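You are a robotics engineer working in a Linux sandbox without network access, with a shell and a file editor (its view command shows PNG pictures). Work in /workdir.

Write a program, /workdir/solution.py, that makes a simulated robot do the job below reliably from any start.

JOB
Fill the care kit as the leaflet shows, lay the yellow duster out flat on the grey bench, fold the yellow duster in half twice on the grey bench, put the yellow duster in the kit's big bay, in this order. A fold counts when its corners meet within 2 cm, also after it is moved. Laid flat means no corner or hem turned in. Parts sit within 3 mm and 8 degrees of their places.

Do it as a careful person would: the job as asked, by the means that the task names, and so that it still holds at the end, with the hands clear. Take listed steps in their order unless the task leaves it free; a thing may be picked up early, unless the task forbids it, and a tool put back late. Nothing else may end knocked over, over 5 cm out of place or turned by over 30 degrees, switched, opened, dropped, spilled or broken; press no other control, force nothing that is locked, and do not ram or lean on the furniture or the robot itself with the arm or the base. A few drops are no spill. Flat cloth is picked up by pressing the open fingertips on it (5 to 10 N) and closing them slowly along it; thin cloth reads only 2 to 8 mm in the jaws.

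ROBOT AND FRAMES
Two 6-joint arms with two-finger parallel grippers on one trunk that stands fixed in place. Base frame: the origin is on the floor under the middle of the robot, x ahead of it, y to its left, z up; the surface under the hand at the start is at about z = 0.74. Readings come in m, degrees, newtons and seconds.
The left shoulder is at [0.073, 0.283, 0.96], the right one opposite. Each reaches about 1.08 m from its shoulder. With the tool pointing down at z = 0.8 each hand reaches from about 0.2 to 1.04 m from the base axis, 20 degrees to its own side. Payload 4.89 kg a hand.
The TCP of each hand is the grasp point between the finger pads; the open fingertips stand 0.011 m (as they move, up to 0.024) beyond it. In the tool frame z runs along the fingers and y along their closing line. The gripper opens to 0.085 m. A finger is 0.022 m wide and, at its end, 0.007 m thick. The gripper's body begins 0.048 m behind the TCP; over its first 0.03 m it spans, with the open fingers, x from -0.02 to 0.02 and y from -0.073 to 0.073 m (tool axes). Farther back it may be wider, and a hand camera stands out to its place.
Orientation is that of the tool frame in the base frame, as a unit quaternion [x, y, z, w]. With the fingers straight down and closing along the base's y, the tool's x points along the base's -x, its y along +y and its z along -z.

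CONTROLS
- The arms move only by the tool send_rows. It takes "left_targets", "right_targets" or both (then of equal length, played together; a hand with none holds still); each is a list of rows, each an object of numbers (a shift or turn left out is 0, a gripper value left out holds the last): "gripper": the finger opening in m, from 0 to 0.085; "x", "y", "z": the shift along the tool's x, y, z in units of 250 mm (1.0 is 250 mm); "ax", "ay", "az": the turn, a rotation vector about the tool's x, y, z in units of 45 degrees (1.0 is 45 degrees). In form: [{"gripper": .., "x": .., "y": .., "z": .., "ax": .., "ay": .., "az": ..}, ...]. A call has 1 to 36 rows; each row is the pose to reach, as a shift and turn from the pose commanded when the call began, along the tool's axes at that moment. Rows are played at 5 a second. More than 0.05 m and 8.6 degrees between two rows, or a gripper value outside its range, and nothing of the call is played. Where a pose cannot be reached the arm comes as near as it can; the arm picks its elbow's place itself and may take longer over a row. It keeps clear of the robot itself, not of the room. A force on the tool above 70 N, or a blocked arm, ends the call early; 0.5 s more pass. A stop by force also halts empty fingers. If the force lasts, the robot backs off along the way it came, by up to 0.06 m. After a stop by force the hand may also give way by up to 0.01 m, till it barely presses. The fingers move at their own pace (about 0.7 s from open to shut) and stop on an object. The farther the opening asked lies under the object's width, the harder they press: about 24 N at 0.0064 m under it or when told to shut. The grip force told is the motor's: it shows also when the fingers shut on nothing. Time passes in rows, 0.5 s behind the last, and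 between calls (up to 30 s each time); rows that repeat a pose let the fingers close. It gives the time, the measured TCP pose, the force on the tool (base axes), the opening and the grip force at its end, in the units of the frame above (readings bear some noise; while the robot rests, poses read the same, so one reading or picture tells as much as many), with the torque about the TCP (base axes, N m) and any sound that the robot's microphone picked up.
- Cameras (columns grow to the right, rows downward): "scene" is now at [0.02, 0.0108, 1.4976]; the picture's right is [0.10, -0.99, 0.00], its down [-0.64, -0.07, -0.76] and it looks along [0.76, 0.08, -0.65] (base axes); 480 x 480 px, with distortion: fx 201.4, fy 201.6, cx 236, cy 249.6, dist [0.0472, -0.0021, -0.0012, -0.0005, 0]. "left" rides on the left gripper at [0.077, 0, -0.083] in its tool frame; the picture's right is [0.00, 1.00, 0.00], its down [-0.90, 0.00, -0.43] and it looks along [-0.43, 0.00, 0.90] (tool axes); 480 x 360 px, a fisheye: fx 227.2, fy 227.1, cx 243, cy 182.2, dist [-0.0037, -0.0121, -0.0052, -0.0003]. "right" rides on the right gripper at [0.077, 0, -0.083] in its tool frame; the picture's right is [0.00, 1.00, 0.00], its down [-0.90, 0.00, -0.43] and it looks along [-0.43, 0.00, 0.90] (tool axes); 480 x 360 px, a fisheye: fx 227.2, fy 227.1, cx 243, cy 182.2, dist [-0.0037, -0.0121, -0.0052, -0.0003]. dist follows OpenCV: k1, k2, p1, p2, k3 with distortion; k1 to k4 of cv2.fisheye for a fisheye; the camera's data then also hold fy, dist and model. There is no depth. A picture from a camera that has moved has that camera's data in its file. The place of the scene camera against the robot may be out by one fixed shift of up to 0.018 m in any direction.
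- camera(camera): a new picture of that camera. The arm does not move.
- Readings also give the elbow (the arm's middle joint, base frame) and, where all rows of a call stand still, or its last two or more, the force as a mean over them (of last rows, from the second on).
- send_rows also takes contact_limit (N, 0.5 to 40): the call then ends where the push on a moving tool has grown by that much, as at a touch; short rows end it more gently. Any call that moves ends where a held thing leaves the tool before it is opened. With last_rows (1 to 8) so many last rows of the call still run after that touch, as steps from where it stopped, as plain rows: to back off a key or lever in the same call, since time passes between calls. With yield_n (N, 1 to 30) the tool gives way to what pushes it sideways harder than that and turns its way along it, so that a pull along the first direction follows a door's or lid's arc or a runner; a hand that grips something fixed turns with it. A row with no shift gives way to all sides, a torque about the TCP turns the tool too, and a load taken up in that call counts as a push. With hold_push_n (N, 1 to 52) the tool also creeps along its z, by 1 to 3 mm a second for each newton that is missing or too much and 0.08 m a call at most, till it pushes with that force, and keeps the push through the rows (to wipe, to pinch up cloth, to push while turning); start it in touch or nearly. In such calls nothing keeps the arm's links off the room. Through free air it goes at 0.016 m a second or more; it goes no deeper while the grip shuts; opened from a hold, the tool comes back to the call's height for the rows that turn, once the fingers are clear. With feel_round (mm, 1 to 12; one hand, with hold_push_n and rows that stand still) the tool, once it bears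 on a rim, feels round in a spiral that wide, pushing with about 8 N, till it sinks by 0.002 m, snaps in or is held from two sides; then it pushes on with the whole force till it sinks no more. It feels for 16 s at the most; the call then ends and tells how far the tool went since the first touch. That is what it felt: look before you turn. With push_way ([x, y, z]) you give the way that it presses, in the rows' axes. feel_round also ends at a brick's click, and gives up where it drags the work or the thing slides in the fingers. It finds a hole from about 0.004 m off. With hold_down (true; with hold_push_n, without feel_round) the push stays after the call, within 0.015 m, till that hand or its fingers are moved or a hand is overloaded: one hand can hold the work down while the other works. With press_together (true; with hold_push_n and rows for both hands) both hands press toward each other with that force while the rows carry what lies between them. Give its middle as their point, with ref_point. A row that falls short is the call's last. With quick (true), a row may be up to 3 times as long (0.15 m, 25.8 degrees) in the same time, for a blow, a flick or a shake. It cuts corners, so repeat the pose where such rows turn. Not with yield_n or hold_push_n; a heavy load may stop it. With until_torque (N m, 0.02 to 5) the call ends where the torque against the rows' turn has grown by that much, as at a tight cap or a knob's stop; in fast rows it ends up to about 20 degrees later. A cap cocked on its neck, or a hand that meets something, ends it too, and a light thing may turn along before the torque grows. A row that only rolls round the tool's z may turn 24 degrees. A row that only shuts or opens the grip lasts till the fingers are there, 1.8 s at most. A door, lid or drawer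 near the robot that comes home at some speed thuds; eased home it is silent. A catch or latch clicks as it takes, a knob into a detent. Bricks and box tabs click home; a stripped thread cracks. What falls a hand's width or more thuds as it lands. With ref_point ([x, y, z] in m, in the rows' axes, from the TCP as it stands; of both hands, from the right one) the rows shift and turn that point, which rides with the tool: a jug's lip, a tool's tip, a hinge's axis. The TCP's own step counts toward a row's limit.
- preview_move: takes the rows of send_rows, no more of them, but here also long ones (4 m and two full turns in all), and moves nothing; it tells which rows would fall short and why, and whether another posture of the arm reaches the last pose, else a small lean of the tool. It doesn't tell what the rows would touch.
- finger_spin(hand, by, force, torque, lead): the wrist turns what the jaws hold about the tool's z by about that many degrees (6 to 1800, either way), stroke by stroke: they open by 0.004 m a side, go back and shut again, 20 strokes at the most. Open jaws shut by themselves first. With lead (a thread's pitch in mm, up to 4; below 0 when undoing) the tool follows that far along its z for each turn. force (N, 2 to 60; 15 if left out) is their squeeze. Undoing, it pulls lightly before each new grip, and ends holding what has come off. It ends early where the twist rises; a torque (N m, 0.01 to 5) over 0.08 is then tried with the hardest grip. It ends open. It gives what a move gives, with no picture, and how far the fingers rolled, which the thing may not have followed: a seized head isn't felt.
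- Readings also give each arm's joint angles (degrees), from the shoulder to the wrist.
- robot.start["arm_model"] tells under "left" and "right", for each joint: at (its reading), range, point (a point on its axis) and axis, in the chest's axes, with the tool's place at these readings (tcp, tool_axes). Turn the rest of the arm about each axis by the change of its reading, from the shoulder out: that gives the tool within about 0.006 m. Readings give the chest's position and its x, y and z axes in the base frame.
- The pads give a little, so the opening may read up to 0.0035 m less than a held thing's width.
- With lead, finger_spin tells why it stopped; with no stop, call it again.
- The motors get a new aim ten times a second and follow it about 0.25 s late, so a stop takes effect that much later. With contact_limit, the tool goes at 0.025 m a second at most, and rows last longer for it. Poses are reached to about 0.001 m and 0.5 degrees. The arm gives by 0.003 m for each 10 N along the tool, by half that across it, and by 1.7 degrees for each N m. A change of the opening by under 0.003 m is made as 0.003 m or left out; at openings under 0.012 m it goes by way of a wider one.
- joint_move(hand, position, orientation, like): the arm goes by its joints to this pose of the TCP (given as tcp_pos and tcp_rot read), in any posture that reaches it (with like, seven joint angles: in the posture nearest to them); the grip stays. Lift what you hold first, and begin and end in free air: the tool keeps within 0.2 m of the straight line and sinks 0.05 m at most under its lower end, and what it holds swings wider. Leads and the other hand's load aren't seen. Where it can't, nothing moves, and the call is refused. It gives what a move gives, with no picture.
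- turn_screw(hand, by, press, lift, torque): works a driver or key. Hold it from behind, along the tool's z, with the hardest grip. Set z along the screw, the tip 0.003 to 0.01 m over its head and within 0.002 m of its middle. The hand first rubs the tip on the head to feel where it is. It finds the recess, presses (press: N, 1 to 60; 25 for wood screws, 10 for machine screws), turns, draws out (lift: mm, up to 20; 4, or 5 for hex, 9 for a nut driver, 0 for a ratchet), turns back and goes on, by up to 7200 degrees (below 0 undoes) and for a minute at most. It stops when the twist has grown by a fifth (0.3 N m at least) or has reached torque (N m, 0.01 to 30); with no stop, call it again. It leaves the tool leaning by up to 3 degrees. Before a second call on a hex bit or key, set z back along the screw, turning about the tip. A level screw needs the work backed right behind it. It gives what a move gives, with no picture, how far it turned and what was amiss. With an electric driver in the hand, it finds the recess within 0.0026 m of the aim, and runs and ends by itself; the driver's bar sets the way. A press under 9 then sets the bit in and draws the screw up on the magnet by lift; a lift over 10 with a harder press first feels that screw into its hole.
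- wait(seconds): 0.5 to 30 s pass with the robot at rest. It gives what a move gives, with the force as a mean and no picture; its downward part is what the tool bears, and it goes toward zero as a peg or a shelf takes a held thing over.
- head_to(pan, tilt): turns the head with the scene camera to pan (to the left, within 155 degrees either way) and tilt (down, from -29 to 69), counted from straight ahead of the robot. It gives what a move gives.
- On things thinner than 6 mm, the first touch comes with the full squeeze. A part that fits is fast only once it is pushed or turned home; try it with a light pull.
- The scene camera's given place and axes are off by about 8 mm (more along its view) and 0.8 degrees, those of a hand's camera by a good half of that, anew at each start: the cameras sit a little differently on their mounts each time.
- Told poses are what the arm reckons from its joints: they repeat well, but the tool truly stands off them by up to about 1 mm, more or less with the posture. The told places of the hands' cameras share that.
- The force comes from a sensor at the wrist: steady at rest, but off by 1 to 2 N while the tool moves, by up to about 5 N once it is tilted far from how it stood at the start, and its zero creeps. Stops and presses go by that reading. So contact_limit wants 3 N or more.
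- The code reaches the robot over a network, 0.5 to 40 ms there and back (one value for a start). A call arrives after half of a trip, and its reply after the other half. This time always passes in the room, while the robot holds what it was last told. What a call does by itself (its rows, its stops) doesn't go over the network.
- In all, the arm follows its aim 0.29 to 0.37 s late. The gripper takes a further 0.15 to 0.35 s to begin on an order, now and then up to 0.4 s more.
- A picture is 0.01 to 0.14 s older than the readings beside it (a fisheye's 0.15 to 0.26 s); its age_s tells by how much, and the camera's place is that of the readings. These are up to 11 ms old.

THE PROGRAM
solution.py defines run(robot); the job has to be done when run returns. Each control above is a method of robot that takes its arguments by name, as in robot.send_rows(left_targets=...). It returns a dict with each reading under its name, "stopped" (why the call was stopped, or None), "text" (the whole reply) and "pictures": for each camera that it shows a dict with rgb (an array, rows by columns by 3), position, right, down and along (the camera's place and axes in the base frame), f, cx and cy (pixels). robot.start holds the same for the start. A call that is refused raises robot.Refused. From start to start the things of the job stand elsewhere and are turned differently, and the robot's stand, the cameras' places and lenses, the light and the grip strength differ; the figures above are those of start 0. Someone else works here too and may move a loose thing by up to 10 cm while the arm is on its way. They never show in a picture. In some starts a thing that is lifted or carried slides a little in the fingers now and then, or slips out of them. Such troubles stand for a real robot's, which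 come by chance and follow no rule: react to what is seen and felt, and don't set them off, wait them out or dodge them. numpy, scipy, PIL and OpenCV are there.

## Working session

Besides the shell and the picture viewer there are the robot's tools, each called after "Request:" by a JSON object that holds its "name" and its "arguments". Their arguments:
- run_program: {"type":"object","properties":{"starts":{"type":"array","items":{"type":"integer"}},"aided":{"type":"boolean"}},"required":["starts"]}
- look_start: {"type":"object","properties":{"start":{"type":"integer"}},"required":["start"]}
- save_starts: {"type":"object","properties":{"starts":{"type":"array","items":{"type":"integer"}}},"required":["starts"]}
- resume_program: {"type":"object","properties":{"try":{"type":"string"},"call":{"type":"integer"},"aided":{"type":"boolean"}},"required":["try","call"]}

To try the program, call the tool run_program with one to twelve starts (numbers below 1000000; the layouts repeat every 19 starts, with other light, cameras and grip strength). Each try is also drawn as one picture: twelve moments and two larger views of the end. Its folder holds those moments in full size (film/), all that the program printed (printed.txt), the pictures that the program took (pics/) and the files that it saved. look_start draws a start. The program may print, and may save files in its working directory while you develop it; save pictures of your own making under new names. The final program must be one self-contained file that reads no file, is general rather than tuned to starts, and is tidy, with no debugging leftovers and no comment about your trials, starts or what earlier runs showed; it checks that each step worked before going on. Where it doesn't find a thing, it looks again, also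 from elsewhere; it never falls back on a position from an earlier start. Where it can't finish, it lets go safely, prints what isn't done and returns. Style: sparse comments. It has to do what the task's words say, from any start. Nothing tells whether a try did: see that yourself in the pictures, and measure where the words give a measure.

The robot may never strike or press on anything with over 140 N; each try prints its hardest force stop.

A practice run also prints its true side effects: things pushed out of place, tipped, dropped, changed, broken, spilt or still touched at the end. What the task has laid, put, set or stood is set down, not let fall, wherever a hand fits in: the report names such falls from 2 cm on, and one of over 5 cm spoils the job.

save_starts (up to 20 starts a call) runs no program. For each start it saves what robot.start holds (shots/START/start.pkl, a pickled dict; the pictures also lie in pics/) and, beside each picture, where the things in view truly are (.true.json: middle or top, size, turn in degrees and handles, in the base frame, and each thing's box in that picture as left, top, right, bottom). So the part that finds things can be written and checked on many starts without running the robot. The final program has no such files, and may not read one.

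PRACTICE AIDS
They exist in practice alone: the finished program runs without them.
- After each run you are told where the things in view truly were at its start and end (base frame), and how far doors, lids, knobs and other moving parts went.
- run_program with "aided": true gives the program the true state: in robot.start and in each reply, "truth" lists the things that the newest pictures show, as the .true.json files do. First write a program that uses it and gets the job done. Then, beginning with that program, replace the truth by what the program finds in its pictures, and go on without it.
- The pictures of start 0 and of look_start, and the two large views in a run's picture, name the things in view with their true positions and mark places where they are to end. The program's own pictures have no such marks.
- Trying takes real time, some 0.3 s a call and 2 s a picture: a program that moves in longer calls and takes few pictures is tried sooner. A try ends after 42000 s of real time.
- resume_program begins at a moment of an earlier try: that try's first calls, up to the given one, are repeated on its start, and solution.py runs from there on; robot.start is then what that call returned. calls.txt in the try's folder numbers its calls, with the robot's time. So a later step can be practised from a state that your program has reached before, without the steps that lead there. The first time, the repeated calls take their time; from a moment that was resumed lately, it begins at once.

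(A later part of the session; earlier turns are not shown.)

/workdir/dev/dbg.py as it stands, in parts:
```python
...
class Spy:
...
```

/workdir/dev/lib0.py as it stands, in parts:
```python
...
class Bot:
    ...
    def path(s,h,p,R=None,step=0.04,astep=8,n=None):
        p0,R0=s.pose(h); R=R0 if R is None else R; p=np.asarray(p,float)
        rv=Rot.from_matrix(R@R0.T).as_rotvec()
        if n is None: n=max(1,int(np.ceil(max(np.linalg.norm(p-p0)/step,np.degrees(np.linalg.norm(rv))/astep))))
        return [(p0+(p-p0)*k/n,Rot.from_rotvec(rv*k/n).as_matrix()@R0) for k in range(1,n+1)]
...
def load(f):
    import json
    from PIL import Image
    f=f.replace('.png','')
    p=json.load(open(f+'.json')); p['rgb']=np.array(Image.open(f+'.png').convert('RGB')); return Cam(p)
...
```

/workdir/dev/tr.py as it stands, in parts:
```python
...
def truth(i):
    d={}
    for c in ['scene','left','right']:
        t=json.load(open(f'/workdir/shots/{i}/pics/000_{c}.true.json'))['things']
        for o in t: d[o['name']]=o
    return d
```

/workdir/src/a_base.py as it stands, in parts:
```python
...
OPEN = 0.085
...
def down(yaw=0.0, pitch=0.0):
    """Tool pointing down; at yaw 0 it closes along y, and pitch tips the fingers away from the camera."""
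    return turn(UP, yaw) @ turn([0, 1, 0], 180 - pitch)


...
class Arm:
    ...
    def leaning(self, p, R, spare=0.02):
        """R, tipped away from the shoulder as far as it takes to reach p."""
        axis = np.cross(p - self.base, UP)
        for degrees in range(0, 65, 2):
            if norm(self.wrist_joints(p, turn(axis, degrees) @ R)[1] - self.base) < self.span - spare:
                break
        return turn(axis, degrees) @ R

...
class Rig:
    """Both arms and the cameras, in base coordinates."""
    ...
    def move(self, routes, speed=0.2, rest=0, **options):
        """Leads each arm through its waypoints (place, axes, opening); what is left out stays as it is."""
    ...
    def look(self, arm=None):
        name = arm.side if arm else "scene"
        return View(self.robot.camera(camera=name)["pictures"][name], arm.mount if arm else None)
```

```bash
cd /workdir && cat src/c_cloth.py dev/mk.sh dev/dbg.py dev/expc.py dev/off.py dev/tr.py dev/sheet.py
```

```text
# ---------------------------------------------------------------- seeing the duster

SIDE = 0.30
PINCH = 0.034


def yellowness(view):
    r, g, b = np.moveaxis(cv2.GaussianBlur(view.rgb.astype(np.float32), (0, 0), 0.6), -1, 0)
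    return ((g - b > 0.22 * g + 8) & (g - b > 0.66 * (r - b)) & (r > 0.85 * g)).astype(np.float32)


class Outline:
    """The duster's outline on the bench, anticlockwise, and its corners."""

    def __init__(self, mask, grid):
        mask = cv2.morphologyEx(mask.astype(np.uint8), cv2.MORPH_OPEN, np.ones((5, 5)))
        contours, _ = cv2.findContours(mask, cv2.RETR_EXTERNAL, cv2.CHAIN_APPROX_NONE)
        contour = max(contours, key=cv2.contourArea, default=None)
        self.area = 0 if contour is None else cv2.contourArea(contour) * grid.cell ** 2
        if self.area < 0.004:
            raise Trouble("the duster is not in sight")
        self.points = grid.place(contour[:, 0, ::-1])
        self.corners = grid.place(cv2.approxPolyDP(contour, 0.008 / grid.cell, True)[:, 0, ::-1])
        m = cv2.moments(contour)
        self.middle = grid.place([m["m01"] / m["m00"], m["m10"] / m["m00"]])
        self.after = np.roll(self.corners, -1, 0) - self.corners
        self.before = -np.roll(self.after, 1, 0)
        self.angles = np.array([(heading(b) - heading(a)) % 360 for a, b in zip(self.after, self.before)])

    def squareness(self, i):
        """Near 1 where two straight hems meet at a right angle."""
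        shorter = min(norm(self.after[i]), norm(self.before[i]))
        return np.exp(-((self.angles[i] - 90) / 14) ** 2) * min(1, shorter / 0.07)
#!/bin/bash
# dev build: sources + experiment
cd /workdir; (cat src/*.py; echo; echo "import sys; sys.path.insert(0,'/workdir/dev')"; cat dev/$1) > solution.py; python3 -m py_compile solution.py
import os,time,pickle,numpy as np,cv2
import sys,traceback
LOG=None
def quiet(f):
    def run(robot):
        sys.stdout=open('log.txt','w',buffering=1)
        try: f(robot)
        except Exception: traceback.print_exc(file=sys.stdout)
        sys.stdout=sys.__stdout__
    return run
np.set_printoptions(precision=4,suppress=True,linewidth=200)
class Spy:
    def __init__(s,robot):
        s._r=robot; s.start=robot.start; s.Refused=robot.Refused; s.T={}; s.n=0; s.t=robot.start.get('time',0); s.t0=time.time(); s._up(robot.start); s.log=[]
    def _up(s,r):
        for t in r.get('truth') or []: s.T[t['name']]=t
    def __getattr__(s,k):
        f=getattr(s._r,k)
        def g(**kw):
            r=f(**kw); s.n+=1; s.t=r.get('time',s.t); s.reply=r
            if k=='camera':
                s._up(r); c=kw['camera']; s.log.append((s.n,c,r.get('truth')))
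                pickle.dump(s.log,open('truthlog.pkl','wb'))
            else: s.last=r
            import re
            tx=' | '.join(l for l in r['text'].split('\n') if l.strip() and not re.match(r"(time|left_|right_|chest|head pan|(left|right) joints allow)",l))
            if k!='camera' and tx and 'as much as was asked' not in tx: print(f'   [{s.n}] {k}:',tx[:330])
            return r
        return g
    def say(s,*a): print(f'[{s.n} {s.t:.0f}s {time.time()-s.t0:.0f}r]',*a,flush=True)
    def duster(s):
        d=s.T.get('yellow duster')
        return (d['own_corners'],d['lies_open'],d['top_z']) if d else None
def startno(): return int(os.getcwd().split('start')[-1].split('_')[0])
def draw(name,view,grid,o=None,pts=(),z=0.743,true=None):
    im=np.ascontiguousarray(view.sample(view.rgb,grid.points(z)))
    px=lambda p:tuple(int(v) for v in ((np.asarray(p[:2])-grid.low)/grid.cell)[::-1])
    if o is not None: cv2.polylines(im,[np.array([px(c) for c in o.corners])],True,(0,0,255),1)
    for p,c in zip(pts,[(255,0,0),(0,160,0)]*4): cv2.circle(im,px(p),9,c,2)
    for p in (true if true is not None else []): cv2.drawMarker(im,px(p),(255,0,255),cv2.MARKER_CROSS,10,2)
    cv2.imwrite(name,im[::-1,::-1,::-1])
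from dbg import *
def pinch(rig,spots,w=0.044,push=7):
    rig.move({a:[(at(a.p,max(a.p[2],0.88)),),(at(p,0.86),R,w),(at(p,BENCH+fingertip(w)+0.008),)] for a,(p,R) in spots.items()})
    rig.play({a:[(a.p,a.R,g) for g in [w]*7+list(np.linspace(w,0.013,4))[1:]+[0,0]] for a in spots},hold_push_n=push)
    rig.move({a:[(a.p+0.01*UP,None,0.0)] for a in spots},speed=0.05)
    rig.robot.say('pinch',[(a.tcp,a.width) for a in spots])
def release(rig,arms,d,z=0.028,w=0.04,sweep=0.02):
    rig.move({a:[(at(a.p,BENCH+z),)] for a in arms},speed=0.05)
    rig.move({a:[(None,None,w),(a.p+d*sweep,)] for a in arms},speed=0.05)
    rig.move({a:[(at(a.p,0.88),)] for a in arms},speed=0.12)
def pair(rig,mid,z,D,yaw=0,splay=0):
    o={}
    for a in rig.arms:
        P=at(mid,z)+a.sign*D/2*toward(yaw+90); o[a]=(P,a.leaning(P,turn(toward(yaw),-a.sign*splay)@down(yaw-a.sign*90)))
    return o
def route(*ps): return {a:[x[a] for x in ps] for a in ps[0]}
def show(spy,rig,name,grid,front,by):
    L,R=rig.arms; p=at([front+0.22,by],1.08)
    rig.move({b:[(at(b.p,max(b.p[2],0.95)),)] for b in rig.arms})
    rig.move({L:[(p,L.leaning(p,down()),OPEN)],R:[(at([0.45,-0.4],1.0),down())]},rest=2)
    v=rig.look(L); draw(name+'.png',v,grid,true=spy.duster()[0]); spy.say(name,spy.duster())
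    return np.array(spy.duster()[0])
def quad(c):
    c=c[np.argsort(c[:,0])]; n=c[:2][np.argsort(-c[:2,1])]; f=c[2:][np.argsort(-c[2:,1])]
    return n[0],n[1],f[0],f[1]



def plough(rig,spots,bite=0.045,push=8):
    """spots: arm -> (place on the edge, inward, yaw, tilt)"""
    w=bite+0.011
    P={a:(e+u*(bite-w/2),turn(np.cross(UP,-u),tilt)@down(yaw),u) for a,(e,u,yaw,tilt) in spots.items()}
    rig.move({a:[(at(a.p,max(a.p[2],0.9)),),(at(p,0.9)+(len(P)>1)*0.06*R[:,0],R,w),(at(p,0.86),),(at(p-R[:,2]*0.03,BENCH+fingertip(w)+0.008),)] for a,(p,R,u) in P.items()},rest=2)
    G=[w]*10+list(np.arange(w,0.012,-0.004))[1:]+[0,0,0]
    rig.play({a:[(a.p+P[a][2]*(w-h)/2,a.R,g) for g,h in zip(G,[w]+G)] for a in spots},hold_push_n=push)
    rig.move({a:[(a.p+0.01*UP,None,0.0)] for a in spots},speed=0.05)
    rig.robot.say('plough',[(a.tcp,a.width) for a in spots])
import pickle,glob,sys,types,json,numpy as np
sys.path.insert(0,'/workdir/dev')
np.set_printoptions(precision=4,suppress=True,linewidth=200)
exec('\n'.join(open(f).read() for f in sorted(glob.glob('/workdir/src/*.py'))))
def fake(i):
    r=types.SimpleNamespace(start=pickle.load(open(f'/workdir/shots/{i}/start.pkl','rb'))); return Rig(r)
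def loadview(f,mount=None):
    from PIL import Image
    f=f.replace('.png',''); p=json.load(open(f+'.json')); p['rgb']=np.array(Image.open(f+'.png').convert('RGB')); return View(p,mount)
from tr import truth
import json,numpy as np
def truth(i):
    d={}
    for c in ['scene','left','right']:
        t=json.load(open(f'/workdir/shots/{i}/pics/000_{c}.true.json'))['things']
        for o in t: d[o['name']]=o
    return d
import sys
from PIL import Image, ImageDraw
# usage: sheet.py out cols scale [r] files...
out=sys.argv[1]; cols=int(sys.argv[2]); sc=float(sys.argv[3]); fs=sys.argv[4:]
rot=fs[0]=='r'
if rot: fs=fs[1:]
import os
fs=[f for f in fs if os.path.exists(f)]
ims=[Image.open(f).convert('RGB') for f in fs]
if rot: ims=[i.rotate(180) if 'scene' not in f else i for i,f in zip(ims,fs)]
ims=[i.resize((int(i.width*sc),int(i.height*sc)),Image.LANCZOS) for i in ims]
w=max(i.width for i in ims); h=max(i.height for i in ims)
W=Image.new('RGB',(w*cols,h*((len(ims)+cols-1)//cols)))
for k,im in enumerate(ims):
    ImageDraw.Draw(im).text((3,3),'/'.join(fs[k].split('/')[-3:]).replace('pics/',''),fill=(0,255,255))
    W.paste(im,((k%cols)*w,(k//cols)*h))
W.save(out)
```

```bash
cd /workdir && for f in exp1 exp3 exp9 exp7; do echo "#### $f"; cat dev/$f.py; done; nproc; free -g
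```

```text
#### exp1
from dbg import *
def pinch(rig,spots):
    rig.move({a:[(at(a.p,max(a.p[2],0.90)),),(at(p,0.88),R,PINCH),(at(p,BENCH+fingertip(PINCH)+0.012),)] for a,(p,R) in spots.items()})
    rig.play({a:[(a.p,a.R,g) for g in [PINCH]*9+[0.027,0.02,0.013,0,0]] for a in spots},hold_push_n=7)
    for a in spots: print('  pinch',a.side,a.tcp,a.force,a.width,rig.robot.last[a.side+'_finger_force'])
    rig.move({a:[(a.p+0.03*UP,None,0.0)] for a in spots},speed=0.08)
    rig.settle(*spots)
    rig.robot.say('w',[a.width for a in spots])
    return [a.width>0.001 for a in spots]
def pairs(o):
    n=len(o.corners); out=[]
    for i in range(n):
        j=(i+1)%n; L=norm(o.after[i]); u=unit(o.after[i]); inw=np.array([-u[1],u[0]])
        qi,qj=o.squareness(i),o.squareness(j)
        if L<0.16 or L>SIDE+0.03: continue
        ins=lambda a:0.022/np.tan(np.radians(np.clip(a,35,90))/2)*0.5+0.011
        p,q=o.corners[i]+u*ins(o.angles[i])+inw*0.011,o.corners[j]-u*ins(o.angles[j])+inw*0.011
        if max(qi,qj)>0.3: out.append((1+max(qi,qj)*min(L/SIDE,1)**2+(L>SIDE-0.03)*(0.5+min(qi,qj)),p,q,True))
    for i,j in itertools.combinations(range(n),2):
        if max(o.angles[i],o.angles[j])>150: continue
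        p,q=[o.corners[k]+0.022*unit(unit(o.after[k])+unit(o.before[k])) for k in (i,j)]
        if norm(p-q)>0.11: out.append((min(norm(p-q),0.3)+0.1*(o.squareness(i)+o.squareness(j)),p,q,False))
    return sorted(out,key=lambda t:-t[0])
def run(robot):
    spy=Spy(robot); rig=Rig(spy); L,R=rig.arms
    bx,by,_=spy.T['grey bench']['top']; front=bx-0.34
    grid=Grid([front-0.03,by-0.32],[front+0.42,by+0.24],0.001)
    def park(a): return (at([0.42,a.sign*0.42+by*0.5],1.05),down(),OPEN)
    def top():
        a=L if by>0 else R; p=at([front+0.22,by],1.08)
        rig.move({b:[(at(b.p,max(b.p[2],0.95)),)] for b in rig.arms})
        rig.move({a:[(p,a.leaning(p,down()),OPEN)],rig.other(a):[park(rig.other(a))]},rest=2)
        v=rig.look(a); return v,Outline(v.sample(yellowness(v),grid.points(0.743))>0.5,grid)
    for it in range(5):
        v,o=top(); spy.say('it',it,'area',round(o.area/SIDE**2,3),spy.duster())
        ch=None
        for s,p,q,hem in pairs(o):
            if p[1]<q[1]: p,q=q,p
            for p,q in ((p,q),(q,p)):
                yaw=heading(p-q)-90; yaw=wrap(yaw)
                if abs(yaw)<=110 and L.reaches(at(p,0.88),down(yaw)) and R.reaches(at(q,0.88),down(yaw)): ch=(s,p,q,hem,yaw); break
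            if ch: break
        draw(f'top{it}.png',v,grid,o,ch[1:3] if ch else (),true=spy.duster()[0])
        if spy.duster()[1]>0.97 or it==4: break
        s,p,q,hem,yaw=ch; print('  choice',ch,o.angles.round())
        rig.move({a:[(at(x,1.0)+[0,a.sign*0.05,0],a.leaning(at(x,1.0),down(yaw)))] for a,x in ((L,p),(R,q))})
        ok=pinch(rig,{L:(p,down(yaw)),R:(q,down(yaw))})
        if not all(ok):
            rig.move({a:[(None,None,0.04)] for a in rig.arms}); continue
        D=norm(p-q); mid=(p+q)/2
        def pose(x,z,D,yaw=0,y=None):
            y=by-max(0,D/2-0.15) if y is None else y
            o={}
            for a in rig.arms:
                P=at([x,y],z)+a.sign*D/2*toward(yaw+90); o[a]=(P,a.leaning(P,down(yaw)))
            return o
        def route(*ps): return {a:[x[a] for x in ps] for a in rig.arms}
        rig.move(route(pose(mid[0],0.92,D,yaw,mid[1]),pose(front+0.1,1.12,D,yaw/2),pose(front+0.06,1.14,D)))
        if not hem:
            st=rig.move({a:[(a.p+[0,a.sign*(0.44-D)/2,0],)] for a in rig.arms},speed=0.05,contact_limit=3)
            rig.settle(L,R); D=norm(L.p-R.p)-0.015; spy.say('taut',D,L.force,R.force)
        rig.look(); print('  hang',spy.duster())
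        rig.move(route(pose(front-0.03,1.14,D),pose(front-0.03,0.88,D)))
        rig.move(route(pose(front+0.1,0.82,D),pose(front+0.27,0.79,D),pose(front+0.31,0.772,D)),speed=0.12)
        rig.look(); spy.say('laid',L.width,R.width,L.force,R.force,spy.duster())
        rig.move({a:[(None,None,0.03),(a.p+0.06*UP,)] for a in rig.arms},speed=0.1)
#### exp3
from dbg import *
def pinch(rig,spots,w=0.044,push=7):
    rig.move({a:[(at(a.p,max(a.p[2],0.88)),),(at(p,0.86),R,w),(at(p,BENCH+fingertip(w)+0.008),)] for a,(p,R) in spots.items()})
    rig.play({a:[(a.p,a.R,g) for g in [w]*7+list(np.linspace(w,0.013,4))[1:]+[0,0]] for a in spots},hold_push_n=push)
    rig.move({a:[(a.p+0.01*UP,None,0.0)] for a in spots},speed=0.05)
    rig.robot.say('pinch',[(a.tcp,a.width) for a in spots])
def release(rig,arms,d,z=0.028,w=0.04,sweep=0.02):
    rig.move({a:[(at(a.p,BENCH+z),)] for a in arms},speed=0.05)
    for a in arms: rig.look(a)
    rig.move({a:[(None,None,w),(a.p+d*sweep,)] for a in arms},speed=0.05)
    for a in arms: rig.look(a)
    rig.move({a:[(at(a.p,0.88),)] for a in arms},speed=0.12)
def pair(rig,mid,z,D,yaw=0,splay=0):
    o={}
    for a in rig.arms:
        P=at(mid,z)+a.sign*D/2*toward(yaw+90); o[a]=(P,a.leaning(P,turn(toward(yaw),-a.sign*splay)@down(yaw-a.sign*90)))
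    return o
def route(*ps): return {a:[x[a] for x in ps] for a in ps[0]}
def show(spy,rig,name,grid,front,by):
    L,R=rig.arms; p=at([front+0.22,by],1.08)
    rig.move({b:[(at(b.p,max(b.p[2],0.95)),)] for b in rig.arms})
    rig.move({L:[(p,L.leaning(p,down()),OPEN)],R:[(at([0.45,-0.4],1.0),down())]},rest=2)
    v=rig.look(L); draw(name+'.png',v,grid,true=spy.duster()[0]); spy.say(name,spy.duster())
    return np.array(spy.duster()[0])
def quad(c):
    c=c[np.argsort(c[:,0])]; n=c[:2][np.argsort(-c[:2,1])]; f=c[2:][np.argsort(-c[2:,1])]
    return n[0],n[1],f[0],f[1]
@quiet
def run(robot):
    spy=Spy(robot); rig=Rig(spy); L,R=rig.arms
    bx,by=.745,.01; front=bx-.34
    grid=Grid([front-0.03,by-0.25],[front+0.42,by+0.25],0.001)
    rig.look(); nl,nr,fl,fr=quad(np.array(spy.duster()[0]))
    u=unit(at(nl-nr,0)); inw=np.cross(u,UP); yaw=heading(inw)
    p,q=nl+inw*0.03-u*0.014,nr+inw*0.03+u*0.014
    pinch(rig,{L:(p,down(yaw-90)),R:(q,down(yaw+90))})
    D=norm(p-q); mid=(p+q)/2
    rig.move(route(pair(rig,mid+[0.05,0,0],0.9,D,yaw),pair(rig,[front+0.33,by],1.10,D)),rest=4)
    rig.look(); spy.say('hang',spy.duster())
    rig.move(route(pair(rig,[front+0.34,by],1.07,D),pair(rig,[front+0.09,by],0.80,D),pair(rig,[front+0.05,by],0.785,D)),speed=0.12)
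    rig.look(); spy.say('laid',spy.duster())
    release(rig,rig.arms,toward(180),sweep=0)
    nl,nr,fl,fr=quad(show(spy,rig,'flat',grid,front,by))
    ml,mr=(nl+fl)/2,(nr+fr)/2; u=unit(at(ml-mr,0)); yaw=heading(u)-90
    p,q=ml-u*0.014,mr+u*0.014; D=norm(p-q); mid=(p+q)/2
    pinch(rig,{L:(p,down(yaw-90)),R:(q,down(yaw+90))})
    rig.move(route(pair(rig,mid,0.95,D,yaw)),speed=0.12,rest=4); rig.look(); spy.say('hang',spy.duster())
    rig.move(route(pair(rig,[front+0.1,by],0.94,D),pair(rig,[front+0.25,by],0.79,D),pair(rig,[front+0.28,by],0.78,D)),speed=0.1)
    rig.look(); spy.say('laid',spy.duster())
    release(rig,rig.arms,toward(0),0.032,0.03,0.04)
    show(spy,rig,'fold1',grid,front,by)
#### exp9
from dbg import *
def pinch(rig,spots,w=0.044,push=7):
    rig.move({a:[(at(a.p,max(a.p[2],0.88)),),(at(p,0.86),R,w),(at(p,BENCH+fingertip(w)+0.008),)] for a,(p,R) in spots.items()})
    rig.play({a:[(a.p,a.R,g) for g in [w]*7+list(np.linspace(w,0.013,4))[1:]+[0,0]] for a in spots},hold_push_n=push)
    rig.move({a:[(a.p+0.01*UP,None,0.0)] for a in spots},speed=0.05)
    rig.robot.say('pinch',[(a.tcp,a.width) for a in spots])
def release(rig,arms,d,z=0.028,w=0.04,sweep=0.02):
    rig.move({a:[(at(a.p,BENCH+z),)] for a in arms},speed=0.05)
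    rig.move({a:[(None,None,w),(a.p+d*sweep,)] for a in arms},speed=0.05)
    rig.move({a:[(at(a.p,0.88),)] for a in arms},speed=0.12)
def pair(rig,mid,z,D,yaw=0,splay=0):
    o={}
    for a in rig.arms:
        P=at(mid,z)+a.sign*D/2*toward(yaw+90); o[a]=(P,a.leaning(P,turn(toward(yaw),-a.sign*splay)@down(yaw-a.sign*90)))
    return o
def route(*ps): return {a:[x[a] for x in ps] for a in ps[0]}
def show(spy,rig,name,grid,front,by):
    L,R=rig.arms; p=at([front+0.22,by],1.08)
    rig.move({b:[(at(b.p,max(b.p[2],0.95)),)] for b in rig.arms})
    rig.move({L:[(p,L.leaning(p,down()),OPEN)],R:[(at([0.45,-0.4],1.0),down())]},rest=2)
    v=rig.look(L); draw(name+'.png',v,grid,true=spy.duster()[0]); spy.say(name,spy.duster())
    return np.array(spy.duster()[0])
def quad(c):
    c=c[np.argsort(c[:,0])]; n=c[:2][np.argsort(-c[:2,1])]; f=c[2:][np.argsort(-c[2:,1])]
    return n[0],n[1],f[0],f[1]

def plough(rig,spots,w=0.06,push=8):
    rig.move({a:[(at(a.p,max(a.p[2],0.9)),),(at(p,0.9)+0.06*R[:,0],R,w),(at(p,0.86),),(at(p,BENCH+fingertip(w)+0.010),)] for a,(p,R) in spots.items()})
    rig.play({a:[(a.p,a.R,g) for g in [w]*9+list(np.arange(w,0.012,-0.007))[1:]+[0,0]] for a in spots},hold_push_n=push)
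    rig.move({a:[(a.p+0.01*UP,None,0.0)] for a in spots},speed=0.05)
    rig.robot.say('plough',[(a.tcp,a.width) for a in spots])

@quiet
def run(robot):
    spy=Spy(robot); rig=Rig(spy); L,R=rig.arms
    bx,by=.745,.01; front=bx-.34
    grid=Grid([front-0.03,by-0.25],[front+0.42,by+0.47],0.001)
    rig.move({a:[(at([0.55,a.sign*0.25],0.95),down())] for a in rig.arms})
    rig.look(); nl,nr,fl,fr=quad(np.array(spy.duster()[0]))
    mn,mf=(nl+nr)/2,(fl+fr)/2; u=unit(at(mf-mn,0)); yaw=heading(u)
    p,q=mn+u*0.014,mf-u*0.014; D=norm(p-q); mid=(p+q)/2
    def two(y,z,x=front+0.185): return {L:(at([x-D/2,y],z),down()),R:(at([x+D/2,y],z),down())}
    rig.move({L:[(at(p,0.95)+[0,0.1,0],)],R:[(at(q,0.95)-[0,0.1,0],)]})
    pinch(rig,{L:(p,down(yaw)),R:(q,down(yaw))}); print(rig.gap({}))
    rig.move(route(two(mid[1],0.95,mid[0])),speed=0.12)
    h=BENCH+0.024+0.135
    rig.move(route(two(by-0.16,0.95),two(by-0.16,h+0.012)),speed=0.12,rest=3); rig.look(); spy.say('hang',spy.duster(),rig.gap({}))
    rig.move(route(two(by-0.04,h-0.015),two(by+0.085,0.785),two(by+0.10,0.78)),speed=0.1)
    rig.look(); spy.say('laid',spy.duster())
    release(rig,rig.arms,toward(90),0.036,0.04,0.03)
    rig.move({R:[(at([0.6,-0.25],0.95),)]})
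    c=show(spy,rig,'fold1',grid,front,by)
#### exp7
from dbg import *
def pinch(rig,spots,w=0.044,push=7):
    rig.move({a:[(at(a.p,max(a.p[2],0.88)),),(at(p,0.86),R,w),(at(p,BENCH+fingertip(w)+0.008),)] for a,(p,R) in spots.items()})
    rig.play({a:[(a.p,a.R,g) for g in [w]*7+list(np.linspace(w,0.013,4))[1:]+[0,0]] for a in spots},hold_push_n=push)
    rig.move({a:[(a.p+0.01*UP,None,0.0)] for a in spots},speed=0.05)
    rig.robot.say('pinch',[(a.tcp,a.width) for a in spots])
def release(rig,arms,d,z=0.028,w=0.04,sweep=0.02):
    rig.move({a:[(at(a.p,BENCH+z),)] for a in arms},speed=0.05)
    rig.move({a:[(None,None,w),(a.p+d*sweep,)] for a in arms},speed=0.05)
    rig.move({a:[(at(a.p,0.88),)] for a in arms},speed=0.12)
def pair(rig,mid,z,D,yaw=0,splay=0):
    o={}
    for a in rig.arms:
        P=at(mid,z)+a.sign*D/2*toward(yaw+90); o[a]=(P,a.leaning(P,turn(toward(yaw),-a.sign*splay)@down(yaw-a.sign*90)))
    return o
def route(*ps): return {a:[x[a] for x in ps] for a in ps[0]}
def show(spy,rig,name,grid,front,by):
    L,R=rig.arms; p=at([front+0.22,by],1.08)
    rig.move({b:[(at(b.p,max(b.p[2],0.95)),)] for b in rig.arms})
    rig.move({L:[(p,L.leaning(p,down()),OPEN)],R:[(at([0.45,-0.4],1.0),down())]},rest=2)
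    v=rig.look(L); draw(name+'.png',v,grid,true=spy.duster()[0]); spy.say(name,spy.duster())
    return np.array(spy.duster()[0])
def quad(c):
    c=c[np.argsort(c[:,0])]; n=c[:2][np.argsort(-c[:2,1])]; f=c[2:][np.argsort(-c[2:,1])]
    return n[0],n[1],f[0],f[1]



def plough(rig,spots,bite=0.045,push=8):
    """spots: arm -> (place on the edge, inward, yaw, tilt)"""
    w=bite+0.011
    P={a:(e+u*(bite-w/2),turn(np.cross(UP,-u),tilt)@down(yaw),u) for a,(e,u,yaw,tilt) in spots.items()}
    rig.move({a:[(at(a.p,max(a.p[2],0.9)),),(at(p,0.9)+(len(P)>1)*0.06*R[:,0],R,w),(at(p,0.86),),(at(p-R[:,2]*0.03,BENCH+fingertip(w)+0.008),)] for a,(p,R,u) in P.items()},rest=2)
    G=[w]*10+list(np.arange(w,0.012,-0.004))[1:]+[0,0,0]
    rig.play({a:[(a.p+P[a][2]*(w-h)/2,a.R,g) for g,h in zip(G,[w]+G)] for a in spots},hold_push_n=push)
    rig.move({a:[(a.p+0.01*UP,None,0.0)] for a in spots},speed=0.05)
    rig.robot.say('plough',[(a.tcp,a.width) for a in spots])

@quiet
def run(robot):
    spy=Spy(robot); rig=Rig(spy); L,R=rig.arms
    bx,by=.745,.01; front=bx-.34
    grid=Grid([front-0.03,by-0.25],[front+0.42,by+0.47],0.001)
    rig.move({a:[(at([0.5,0.05+a.sign*0.2],0.95),down(-a.sign*90))] for a in rig.arms},rest=2)
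    rig.look(); c=np.array(spy.duster()[0]); cn,cf=c[1:3].mean(0),c[[0,3]].mean(0)
    u=unit(at(cf-cn,0)); lf=np.cross(UP,u); yaw=heading(u)
    q,p=cf+lf*0.015,cf+lf*(0.152-0.015); S=norm(cf-cn)
    plough(rig,{L:(p,-u,yaw-90,3.5),R:(q,-u,yaw+90,3.5)})
    print(spy.duster())
    def two(s,z): return {a:(at(x-u*s,z+0.024),down(yaw-a.sign*90)) for a,x in ((L,p),(R,q))}
    rig.move(route(two(0.08,0.795),two(0.16,0.855),two(S-0.085,0.79),two(S-0.045,0.754)),speed=0.1,rest=1)
    rig.look(L); rig.look(R); spy.say('laid',spy.duster())
    rig.move({a:[(None,None,0.04)] for a in rig.arms},rest=1)
    rig.look(R); spy.say('open',spy.duster())
    rig.move(route(two(S-0.04,0.749),two(S+0.035,0.749)),speed=0.05);rig.look(R); spy.say('swept',spy.duster())
    rig.move(route(two(S+0.035,0.88)),speed=0.1)
    rig.move({R:[(at([0.5,-0.25],0.95),)]})
    c=show(spy,rig,'fold2',grid,front,by)
    if np.ptp(c[:,:2],axis=0).max()>0.03: return
    rig.move({a:[(at([0.5,0.05+a.sign*0.2],0.95),down(-a.sign*90))] for a in rig.arms},rest=2)
    e=c[1:3].mean(0)+u*0.153; q,p=e+lf*0.017,e+lf*(0.152-0.015); D=norm(p-q); mid=(p+q)/2
    plough(rig,{L:(p,-u,yaw-90,5),R:(q,-u,yaw+90,5)},0.04); rig.look(L); rig.look(R); print(spy.duster())
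    y=by+0.31; wall=bx-0.297
    rig.move(route(pair(rig,mid-u*0.06,0.84,D,yaw),pair(rig,mid-u*0.1,0.95,D,yaw),pair(rig,[front-0.03,y],0.95,D),pair(rig,[front-0.03,y],0.87,D)),speed=0.12,rest=2); rig.look(); spy.say('hang',spy.duster(),rig.gap({}))
    rig.move(route(pair(rig,[wall+0.03,y],0.85,D),pair(rig,[wall+0.11,y],0.80,D),pair(rig,[wall+0.135,y],0.783,D)),speed=0.08,rest=1); rig.look(L); rig.look(R); spy.say('laid',spy.duster())
    rig.move({a:[(None,None,0.04)] for a in rig.arms},rest=1); rig.move({a:[(at(a.p,0.92),)] for a in rig.arms}); rig.move({R:[(at([0.5,-0.1],0.95),)]})
    p=at([bx-0.15,by+0.325],1.0); rig.go(L,p,L.leaning(p,down()),OPEN,rest=2); v=rig.look(L); draw('bay.png',v,grid,true=spy.duster()[0],z=0.75); spy.say(spy.duster())
2
               total        used        free      shared  buff/cache   available
Mem:               3           0           3           0           0           3
Swap:              0           0           0
```

View /workdir/start0/pics/000_scene.png

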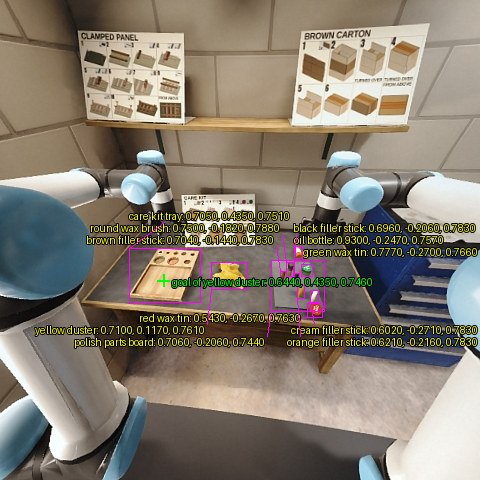

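```bash
cd /workdir && ls runs runs/003*/ runs/003*/pics; python3 -c "
import sys; sys.path.insert(0,'dev')
from tr import truth
for k,v in truth(5).items(): print(v)
"
```

```text
runs:
002_start5
003_start5
004_start5
005_start5
006_start0
006_start2
006_start5
006_start8
007_start0
007_start1
007_start10
007_start12
007_start2
007_start3
007_start4
007_start5
007_start6
007_start7
007_start8
007_start9
008_start2
009_start2
010_start2
011_start2
012_start2
013_start2
014_start2
015_start2
016_start2
017_start2
018_start2
019_start2
020_start2
021_start2
022_start2

runs/003_start5/:
calls.txt
film
film.png
pics
printed.txt
solution.py

runs/003_start5/pics:
000_left.json
000_left.png
000_right.json
000_right.png
000_scene.json
000_scene.png
003_left.json
003_left.png
006_left.json
006_left.png
008_left.json
008_left.png
010_left.json
010_left.png
013_left.json
013_left.png
016_left.json
016_left.png
019_left.json
019_left.png
021_right.json
021_right.png
023_right.json
023_right.png
{'name': 'green wax tin', 'centre': [0.552, -0.305, 0.766], 'size': [0.05, 0.05, 0.036], 'yaw': -106.0, 'tilt': 0, 'foot_top_z': [0.748, 0.784], 'box': [185, 86, 224, 123]}
{'name': 'red wax tin', 'centre': [0.419, -0.189, 0.766], 'size': [0.05, 0.05, 0.036], 'yaw': 151.0, 'tilt': 0, 'foot_top_z': [0.748, 0.784], 'box': [266, -2, 311, 37]}
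{'name': 'oil bottle', 'centre': [0.587, -0.181, 0.79], 'size': [0.034, 0.034, 0.084], 'yaw': 21.0, 'tilt': 0, 'foot_top_z': [0.748, 0.832], 'box': [276, 114, 309, 146]}
{'name': 'cream filler stick', 'centre': [0.447, -0.321, 0.783], 'size': [0.016, 0.016, 0.07], 'yaw': -81.0, 'tilt': 0, 'foot_top_z': [0.748, 0.818], 'box': [178, 21, 203, 44]}
{'name': 'orange filler stick', 'centre': [0.459, -0.265, 0.783], 'size': [0.016, 0.016, 0.07], 'yaw': -81.0, 'tilt': 0, 'foot_top_z': [0.748, 0.818], 'box': [224, 28, 240, 48]}
{'name': 'brown filler stick', 'centre': [0.532, -0.183, 0.783], 'size': [0.016, 0.016, 0.07], 'yaw': -81.0, 'tilt': 0, 'foot_top_z': [0.748, 0.818], 'box': [283, 84, 305, 99]}
{'name': 'black filler stick', 'centre': [0.531, -0.245, 0.783], 'size': [0.016, 0.016, 0.07], 'yaw': -81.0, 'tilt': 0, 'foot_top_z': [0.748, 0.818], 'box': [242, 83, 254, 97]}
{'name': 'round wax brush', 'centre': [0.71, -0.241, 0.78], 'size': [0.029, 0.029, 0.08], 'yaw': -5.0, 'tilt': 0, 'foot_top_z': [0.74, 0.82], 'box': [240, 186, 260, 223]}
{'name': 'yellow duster', 'centre': [0.524, 0.035, 0.764], 'corners': [[0.446, -0.008, 0.742], [0.593, -0.029, 0.741], [0.607, 0.048, 0.741], [0.491, 0.112, 0.752]], 'top_z': 0.821, 'own_corners': [[0.578, 0.054, 0.741], [0.593, -0.029, 0.741], [0.506, 0.065, 0.807], [0.545, 0.136, 0.741]], 'lies_open': 0.2, 'box': [354, 45, 446, 152]}
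{'name': 'grey bench', 'top': [0.695, 0.06, 0.74], 'size': [1.28, 0.68], 'yaw': -90.0}
{'name': "kit's big bay", 'top': [0.494, 0.385, 0.746], 'size': [0.224, 0.192], 'yaw': -90.0}
{'name': 'polish parts board', 'centre': [0.541, -0.244, 0.744], 'size': [0.21, 0.3, 0.008], 'yaw': -81.0, 'tilt': 0, 'foot_top_z': [0.74, 0.748], 'box': [149, -1, 320, 191]}
{'name': 'care kit tray', 'centre': [0.555, 0.385, 0.751], 'size': [0.24, 0.33, 0.022], 'yaw': -90.0, 'tilt': 0, 'foot_top_z': [0.74, 0.762], 'box': [417, 36, 491, 196]}
{'name': 'care kit leaflet', 'centre': [0.842, 0.028, 0.873], 'size': [0.42, 0.193, 0.265], 'yaw': -84.0, 'tilt': 0, 'foot_top_z': [0.74, 1.005], 'box': [266, 191, 489, 381]}
```

```bash
cd /workdir && python3 dev/sheet.py dev/a.png 2 1.9 r runs/003_start5/pics/016_left.png runs/003_start5/pics/019_left.png runs/003_start5/pics/021_right.png runs/003_start5/pics/023_right.png; cat runs/003_start5/pics/02[13]_right.json; cat runs/003_start5/pics/01[69]_left.json
```

```text
{"position": [0.5033, -0.2402, 0.9631], "right": [0.001, 1.0, 0.0005], "down": [0.9026, -0.0011, 0.4304], "along": [0.4304, -0.0001, -0.9026], "f": 227.2, "cx": 243.0, "cy": 182.2, "fy": 227.1, "dist": [-0.0037, -0.0121, -0.0052, -0.0003], "model": "fisheye", "age_s": 0.225}{"position": [0.3982, -0.2415, 0.9323], "right": [-0.0044, 1.0, 0.0022], "down": [0.6989, 0.0016, 0.7152], "along": [0.7152, 0.0046, -0.6989], "f": 227.2, "cx": 243.0, "cy": 182.2, "fy": 227.1, "dist": [-0.0037, -0.0121, -0.0052, -0.0003], "model": "fisheye", "age_s": 0.212}{"position": [0.6219, 0.3874, 0.9344], "right": [0.0022, 1.0, 0.0053], "down": [0.9023, -0.0044, 0.4311], "along": [0.4311, 0.0038, -0.9023], "f": 227.2, "cx": 243.0, "cy": 182.2, "fy": 227.1, "dist": [-0.0037, -0.0121, -0.0052, -0.0003], "model":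 "fisheye", "age_s": 0.196}{"position": [0.6659, 0.384, 1.0088], "right": [-0.0032, 1.0, 0.0013], "down": [1.0, 0.0032, 0.005], "along": [0.005, 0.0013, -1.0], "f": 227.2, "cx": 243.0, "cy": 182.2, "fy": 227.1, "dist": [-0.0037, -0.0121, -0.0052, -0.0003], "model": "fisheye", "age_s": 0.216}
```

View /workdir/dev/a.png

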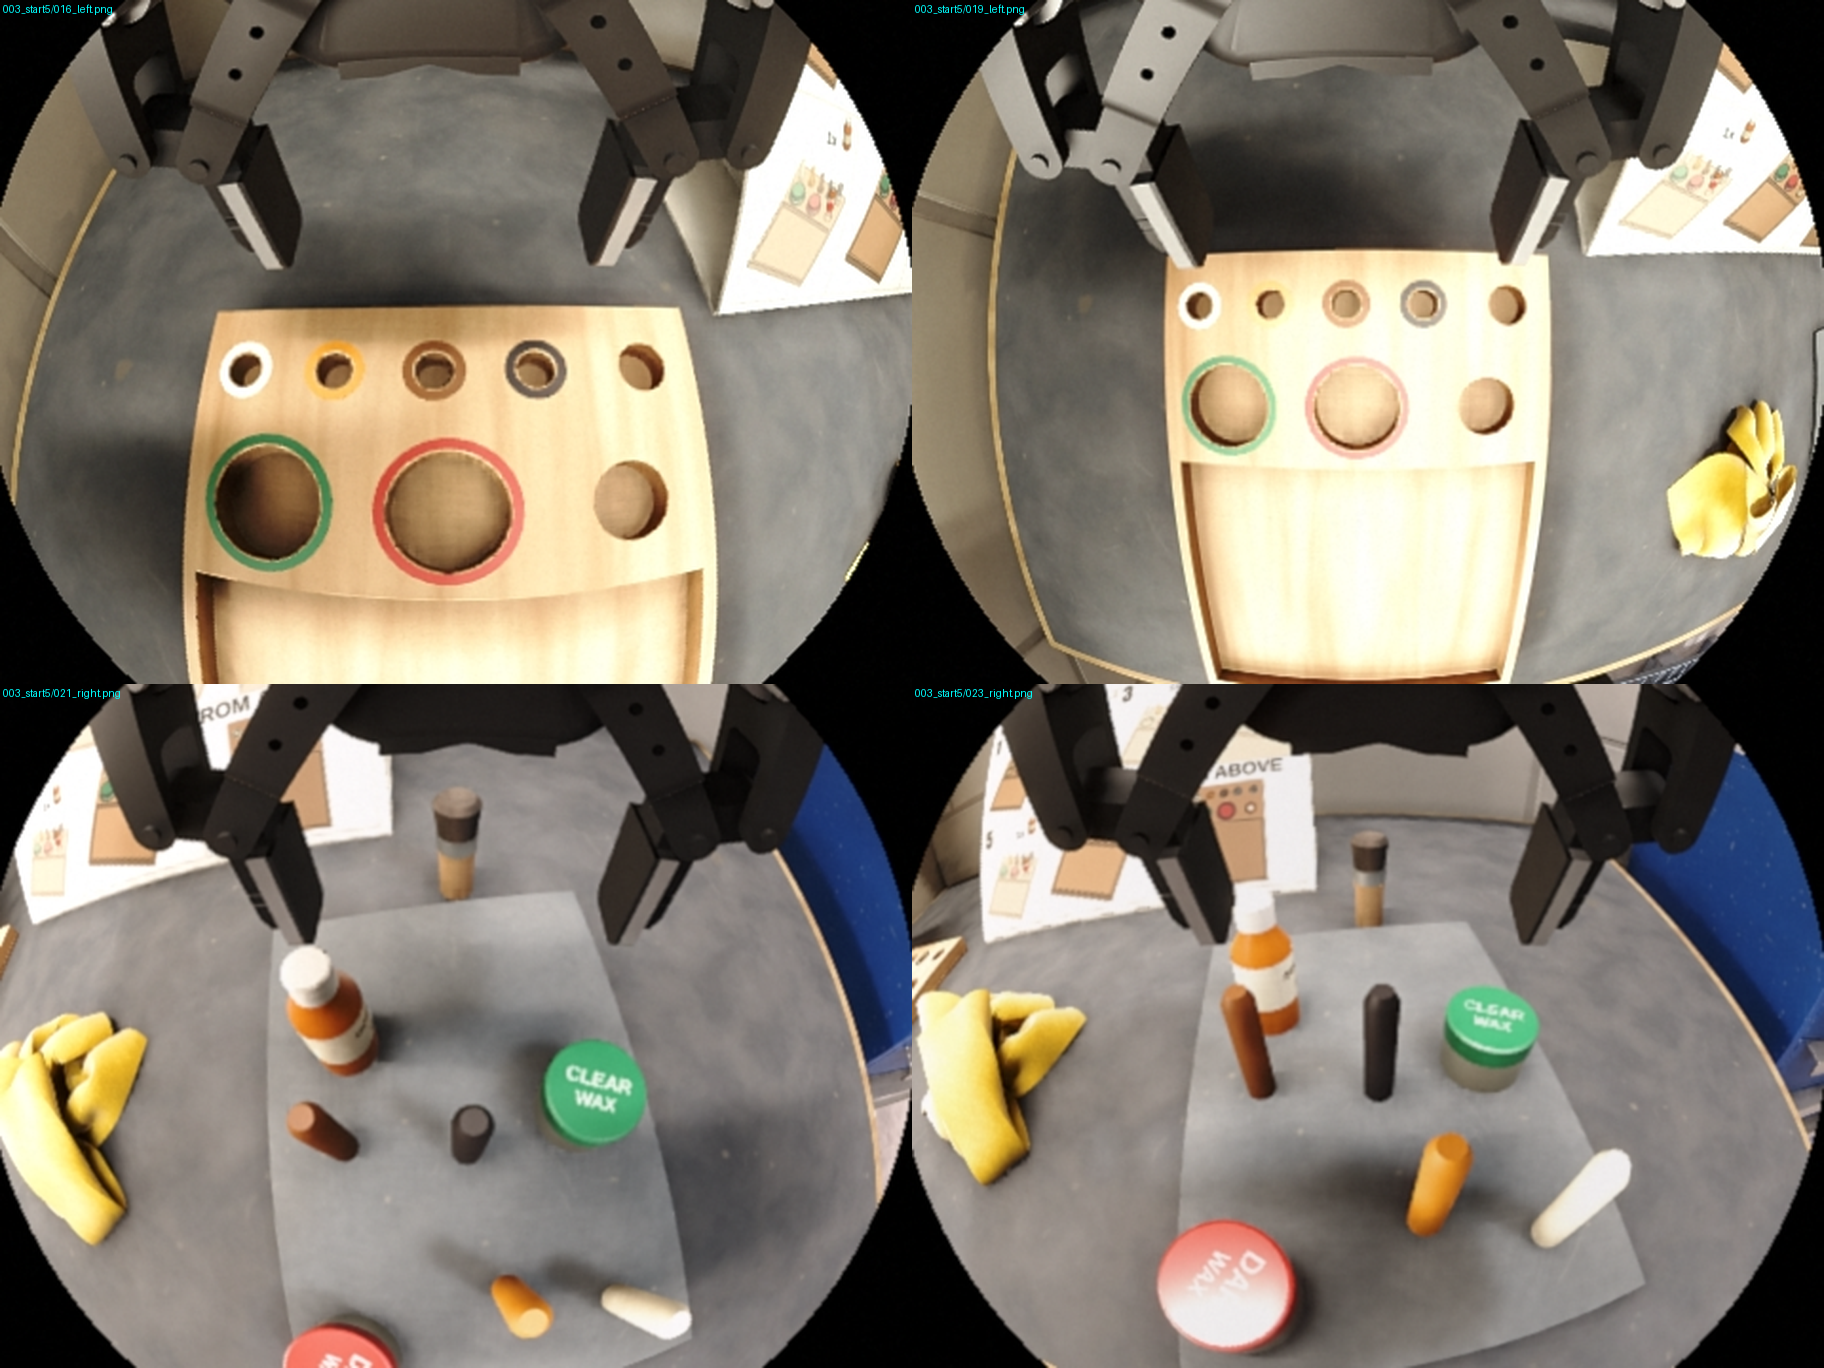

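```bash
cd /workdir && python3 -c "
import sys,pickle; sys.path.insert(0,'dev')
from tr import truth
import numpy as np
N=['cream filler stick','orange filler stick','brown filler stick','black filler stick','round wax brush','green wax tin','red wax tin','oil bottle']
for i in range(19):
    T=truth(i); b=T['grey bench']['top']; s=pickle.load(open(f'shots/{i}/start.pkl','rb'))
    print(i,b[:2],np.round(np.array(s['left_tcp_pos'])-[b[0],b[1],0],2),np.round(np.array(s['right_tcp_pos'])-[b[0],b[1],0],2),' '.join('(%d,%d,%d,t%d)'%(1000*(T[n]['centre'][0]-b[0]),1000*(T[n]['centre'][1]-b[1]),1000*(T[n]['foot_top_z'][0]-.74),T[n]['tilt']) if n in T else '-' for n in N))
print(s.keys())
"; cat runs/022_start2/printed.txt | head -30
```

```text
0 [0.845, 0.11] [-0.2   0.23  1.04] [-0.21 -0.33  1.06] (-243,-381,8,t0) (-223,-326,8,t0) (-141,-254,8,t0) (-149,-316,8,t0) (-94,-292,8,t0) (-67,-380,8,t0) (-301,-377,-2,t14) (85,-357,-3,t90)
1 [0.845, 0.11] [-0.31  0.15  1.06] [-0.44 -0.7   0.98] (-246,-388,8,t0) (-226,-334,8,t0) (-142,-263,8,t0) (-152,-325,8,t0) (-108,-364,8,t0) (1,-266,8,t0) (-282,-266,8,t0) (75,-369,-7,t90)
2 [0.745, 0.01] [-0.08  0.25  1.08] [-0.06 -0.37  1.  ] (-230,-393,8,t0) (-224,-336,8,t0) (-159,-248,8,t0) (-154,-310,8,t0) (-46,-329,8,t0) (-234,-250,8,t0) (-301,-347,-2,t16) (-13,-246,8,t0)
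3 [0.845, 0.06] [-0.31  0.21  0.99] [-0.34 -0.3   1.08] (-249,-396,8,t0) (-231,-341,8,t0) (-150,-267,8,t0) (-157,-329,8,t0) (-281,-313,8,t0) (-11,-390,8,t0) (-273,-253,8,t0) (-69,-243,8,t0)
4 [0.745, 0.01] [-0.13  0.18  1.01] [-0.2  -0.28  1.01] (-255,-391,8,t0) (-226,-341,8,t0) (-132,-285,8,t0) (-152,-345,8,t0) (-75,-390,8,t0) (33,-308,-1,t13) (-272,-239,8,t0) (-78,-271,8,t0)
5 [0.695, 0.06] [-0.17  0.13  1.09] [-0.09 -0.32  1.01] (-247,-381,8,t0) (-235,-325,8,t0) (-162,-243,8,t0) (-163,-305,8,t0) (15,-301,0,t0) (-142,-365,8,t0) (-275,-249,8,t0) (-107,-241,8,t0)
6 [0.895, -0.04] [-0.24  0.26  1.07] [-0.29 -0.31  1.05] (-278,-380,8,t0) (-252,-329,8,t0) (-159,-269,8,t0) (-176,-330,8,t0) (-84,-394,8,t0) (-3,-327,-3,t15) (-226,-249,8,t0) (-92,-294,8,t0)
7 [0.695, -0.04] [-0.15  0.16  1.05] [-0.13 -0.31  1.03] (-281,-382,8,t0) (-262,-328,8,t0) (-179,-255,8,t0) (-187,-317,8,t0) (8,-258,0,t0) (-126,-364,8,t0) (-306,-243,8,t0) (-195,-391,8,t0)
8 [0.795, 0.01] [-0.25  0.12  1.06] [-0.29 -0.26  1.07] (-224,-396,8,t0) (-207,-341,8,t0) (-124,-268,8,t0) (-132,-330,8,t0) (-303,-372,0,t0) (3,-370,8,t0) (-269,-316,8,t0) (-200,-269,8,t0)
9 [0.795, -0.04] [-0.21  0.17  1.02] [-0.13 -0.42  1.03] (-262,-395,8,t0) (-247,-339,8,t0) (-169,-262,8,t0) (-173,-325,8,t0) (-113,-256,8,t0) (-35,-375,8,t0) (-285,-251,8,t0) (-43,-299,8,t0)
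10 [0.695, 0.01] [-0.06  0.2   1.03] [-0.16 -0.33  1.03] (-238,-391,8,t0) (-221,-336,8,t0) (-142,-260,8,t0) (-147,-322,8,t0) (50,-262,-5,t88) (-61,-337,8,t0) (-299,-357,-2,t14) (-92,-256,8,t0)
11 [0.795, -0.04] [-0.25  0.16  1.03] [-0.16 -0.29  1.08] (-241,-396,8,t0) (-219,-343,8,t0) (-131,-276,8,t0) (-144,-338,8,t0) (-36,-260,8,t0) (29,-394,-2,t13) (-296,-258,-2,t14) (-96,-326,8,t0)
12 [0.895, 0.11] [-0.32  0.18  1.  ] [-0.27 -0.27  1.03] (-235,-395,8,t0) (-212,-343,8,t0) (-125,-276,8,t0) (-137,-338,8,t0) (-75,-343,8,t0) (13,-270,8,t0) (-198,-283,8,t0) (-340,-284,-3,t90)
13 [0.795, 0.01] [-0.21  0.2   0.98] [-0.27 -0.29  1.09] (-237,-378,8,t0) (-214,-324,8,t0) (-127,-258,8,t0) (-139,-319,8,t0) (-89,-240,8,t0) (26,-397,-4,t17) (-301,-341,-3,t11) (-42,-307,8,t0)
14 [0.795, 0.01] [-0.17  0.27  1.07] [-0.21 -0.31  0.99] (-280,-372,8,t0) (-258,-319,8,t0) (-171,-251,8,t0) (-183,-313,8,t0) (-140,-389,8,t0) (-72,-340,8,t0) (-234,-372,8,t0) (-45,-246,8,t0)
15 [0.745, 0.11] [-0.08  0.19  1.09] [-0.12 -0.32  1.02] (-245,-387,8,t0) (-224,-333,8,t0) (-140,-263,8,t0) (-150,-325,8,t0) (0,-261,8,t0) (-79,-395,8,t0) (-268,-242,8,t0) (74,-326,-3,t90)
16 [0.745, -0.09] [-0.19  0.14  1.03] [-0.17 -0.35  1.02] (-261,-377,8,t0) (-237,-324,8,t0) (-147,-261,8,t0) (-162,-321,8,t0) (44,-253,-9,t88) (-149,-393,8,t0) (-287,-242,8,t0) (-31,-310,8,t0)
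17 [0.845, -0.09] [-0.3   0.21  1.01] [-0.23 -0.3   1.07] (-275,-383,8,t0) (-253,-329,8,t0) (-164,-264,8,t0) (-176,-325,8,t0) (-84,-257,8,t0) (-47,-395,8,t0) (-265,-259,8,t0) (-59,-314,8,t0)
18 [0.845, 0.11] [-0.27  0.22  1.03] [-0.18 -0.3   1.05] (-235,-384,8,t0) (-215,-330,8,t0) (-133,-258,8,t0) (-142,-320,8,t0) (32,-286,0,t0) (-13,-382,8,t0) (-288,-300,-2,t19) (-50,-298,8,t0)
dict_keys(['stopped', 'text', 'time', 'left_tcp_pos', 'left_tcp_rot', 'left_contact_force', 'left_moment', 'left_gripper_width', 'left_finger_force', 'left_joint angles', 'left_elbow', 'right_tcp_pos', 'right_tcp_rot', 'right_contact_force', 'right_moment', 'right_gripper_width', 'right_finger_force', 'right_joint angles', 'right_elbow', 'chest position', 'chest axes', 'head pan, tilt', 'pictures', 'arm_model'])
```

```bash
cd /workdir && cat > dev/exp10.py <<'EOF'
from dbg import *
N=['cream filler stick','orange filler stick','brown filler stick','black filler stick','round wax brush','green wax tin','red wax tin','oil bottle']
@quiet
def run(robot):
    spy=Spy(robot); rig=Rig(spy); L,R=rig.arms
    bx,by,_=spy.T['grey bench']['top']
    def P(a,x,y,z,yaw,pitch=0):
        p=np.array([bx+x,by+y,z]); return (p,a.leaning(p,down(yaw,pitch)),OPEN)
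    left=[(-.15,.325,1.02,0),(-.09,.33,.88,75),(-.09,.32,.88,-75),(-.02,.325,.87,0),(-.03,.37,.82,0)]
    right=[(-.2,-.32,1.0,0),(-.15,-.35,.95,80),(-.15,-.29,.95,-80),(-.03,-.34,.95,0),(-.26,-.32,.92,0)]
    for l,r in zip(left,right):
        rig.move({L:[P(L,*l)],R:[P(R,*r)]},rest=3); rig.look(L); rig.look(R)
    rig.move({L:[P(L,-.2,.325,1.0,0)]})
    for k,n in enumerate(N):
        t=spy.T[n]; c=t['centre']
        rig.move({R:[P(R,c[0]-bx,c[1]-by,.865,[0,60,0,-60][k%4] if c[0]<bx-.03 else 0)]},rest=3); rig.look(R)
    rig.look()
EOF
dev/mk.sh exp10.py
```

```text
(no output)
```

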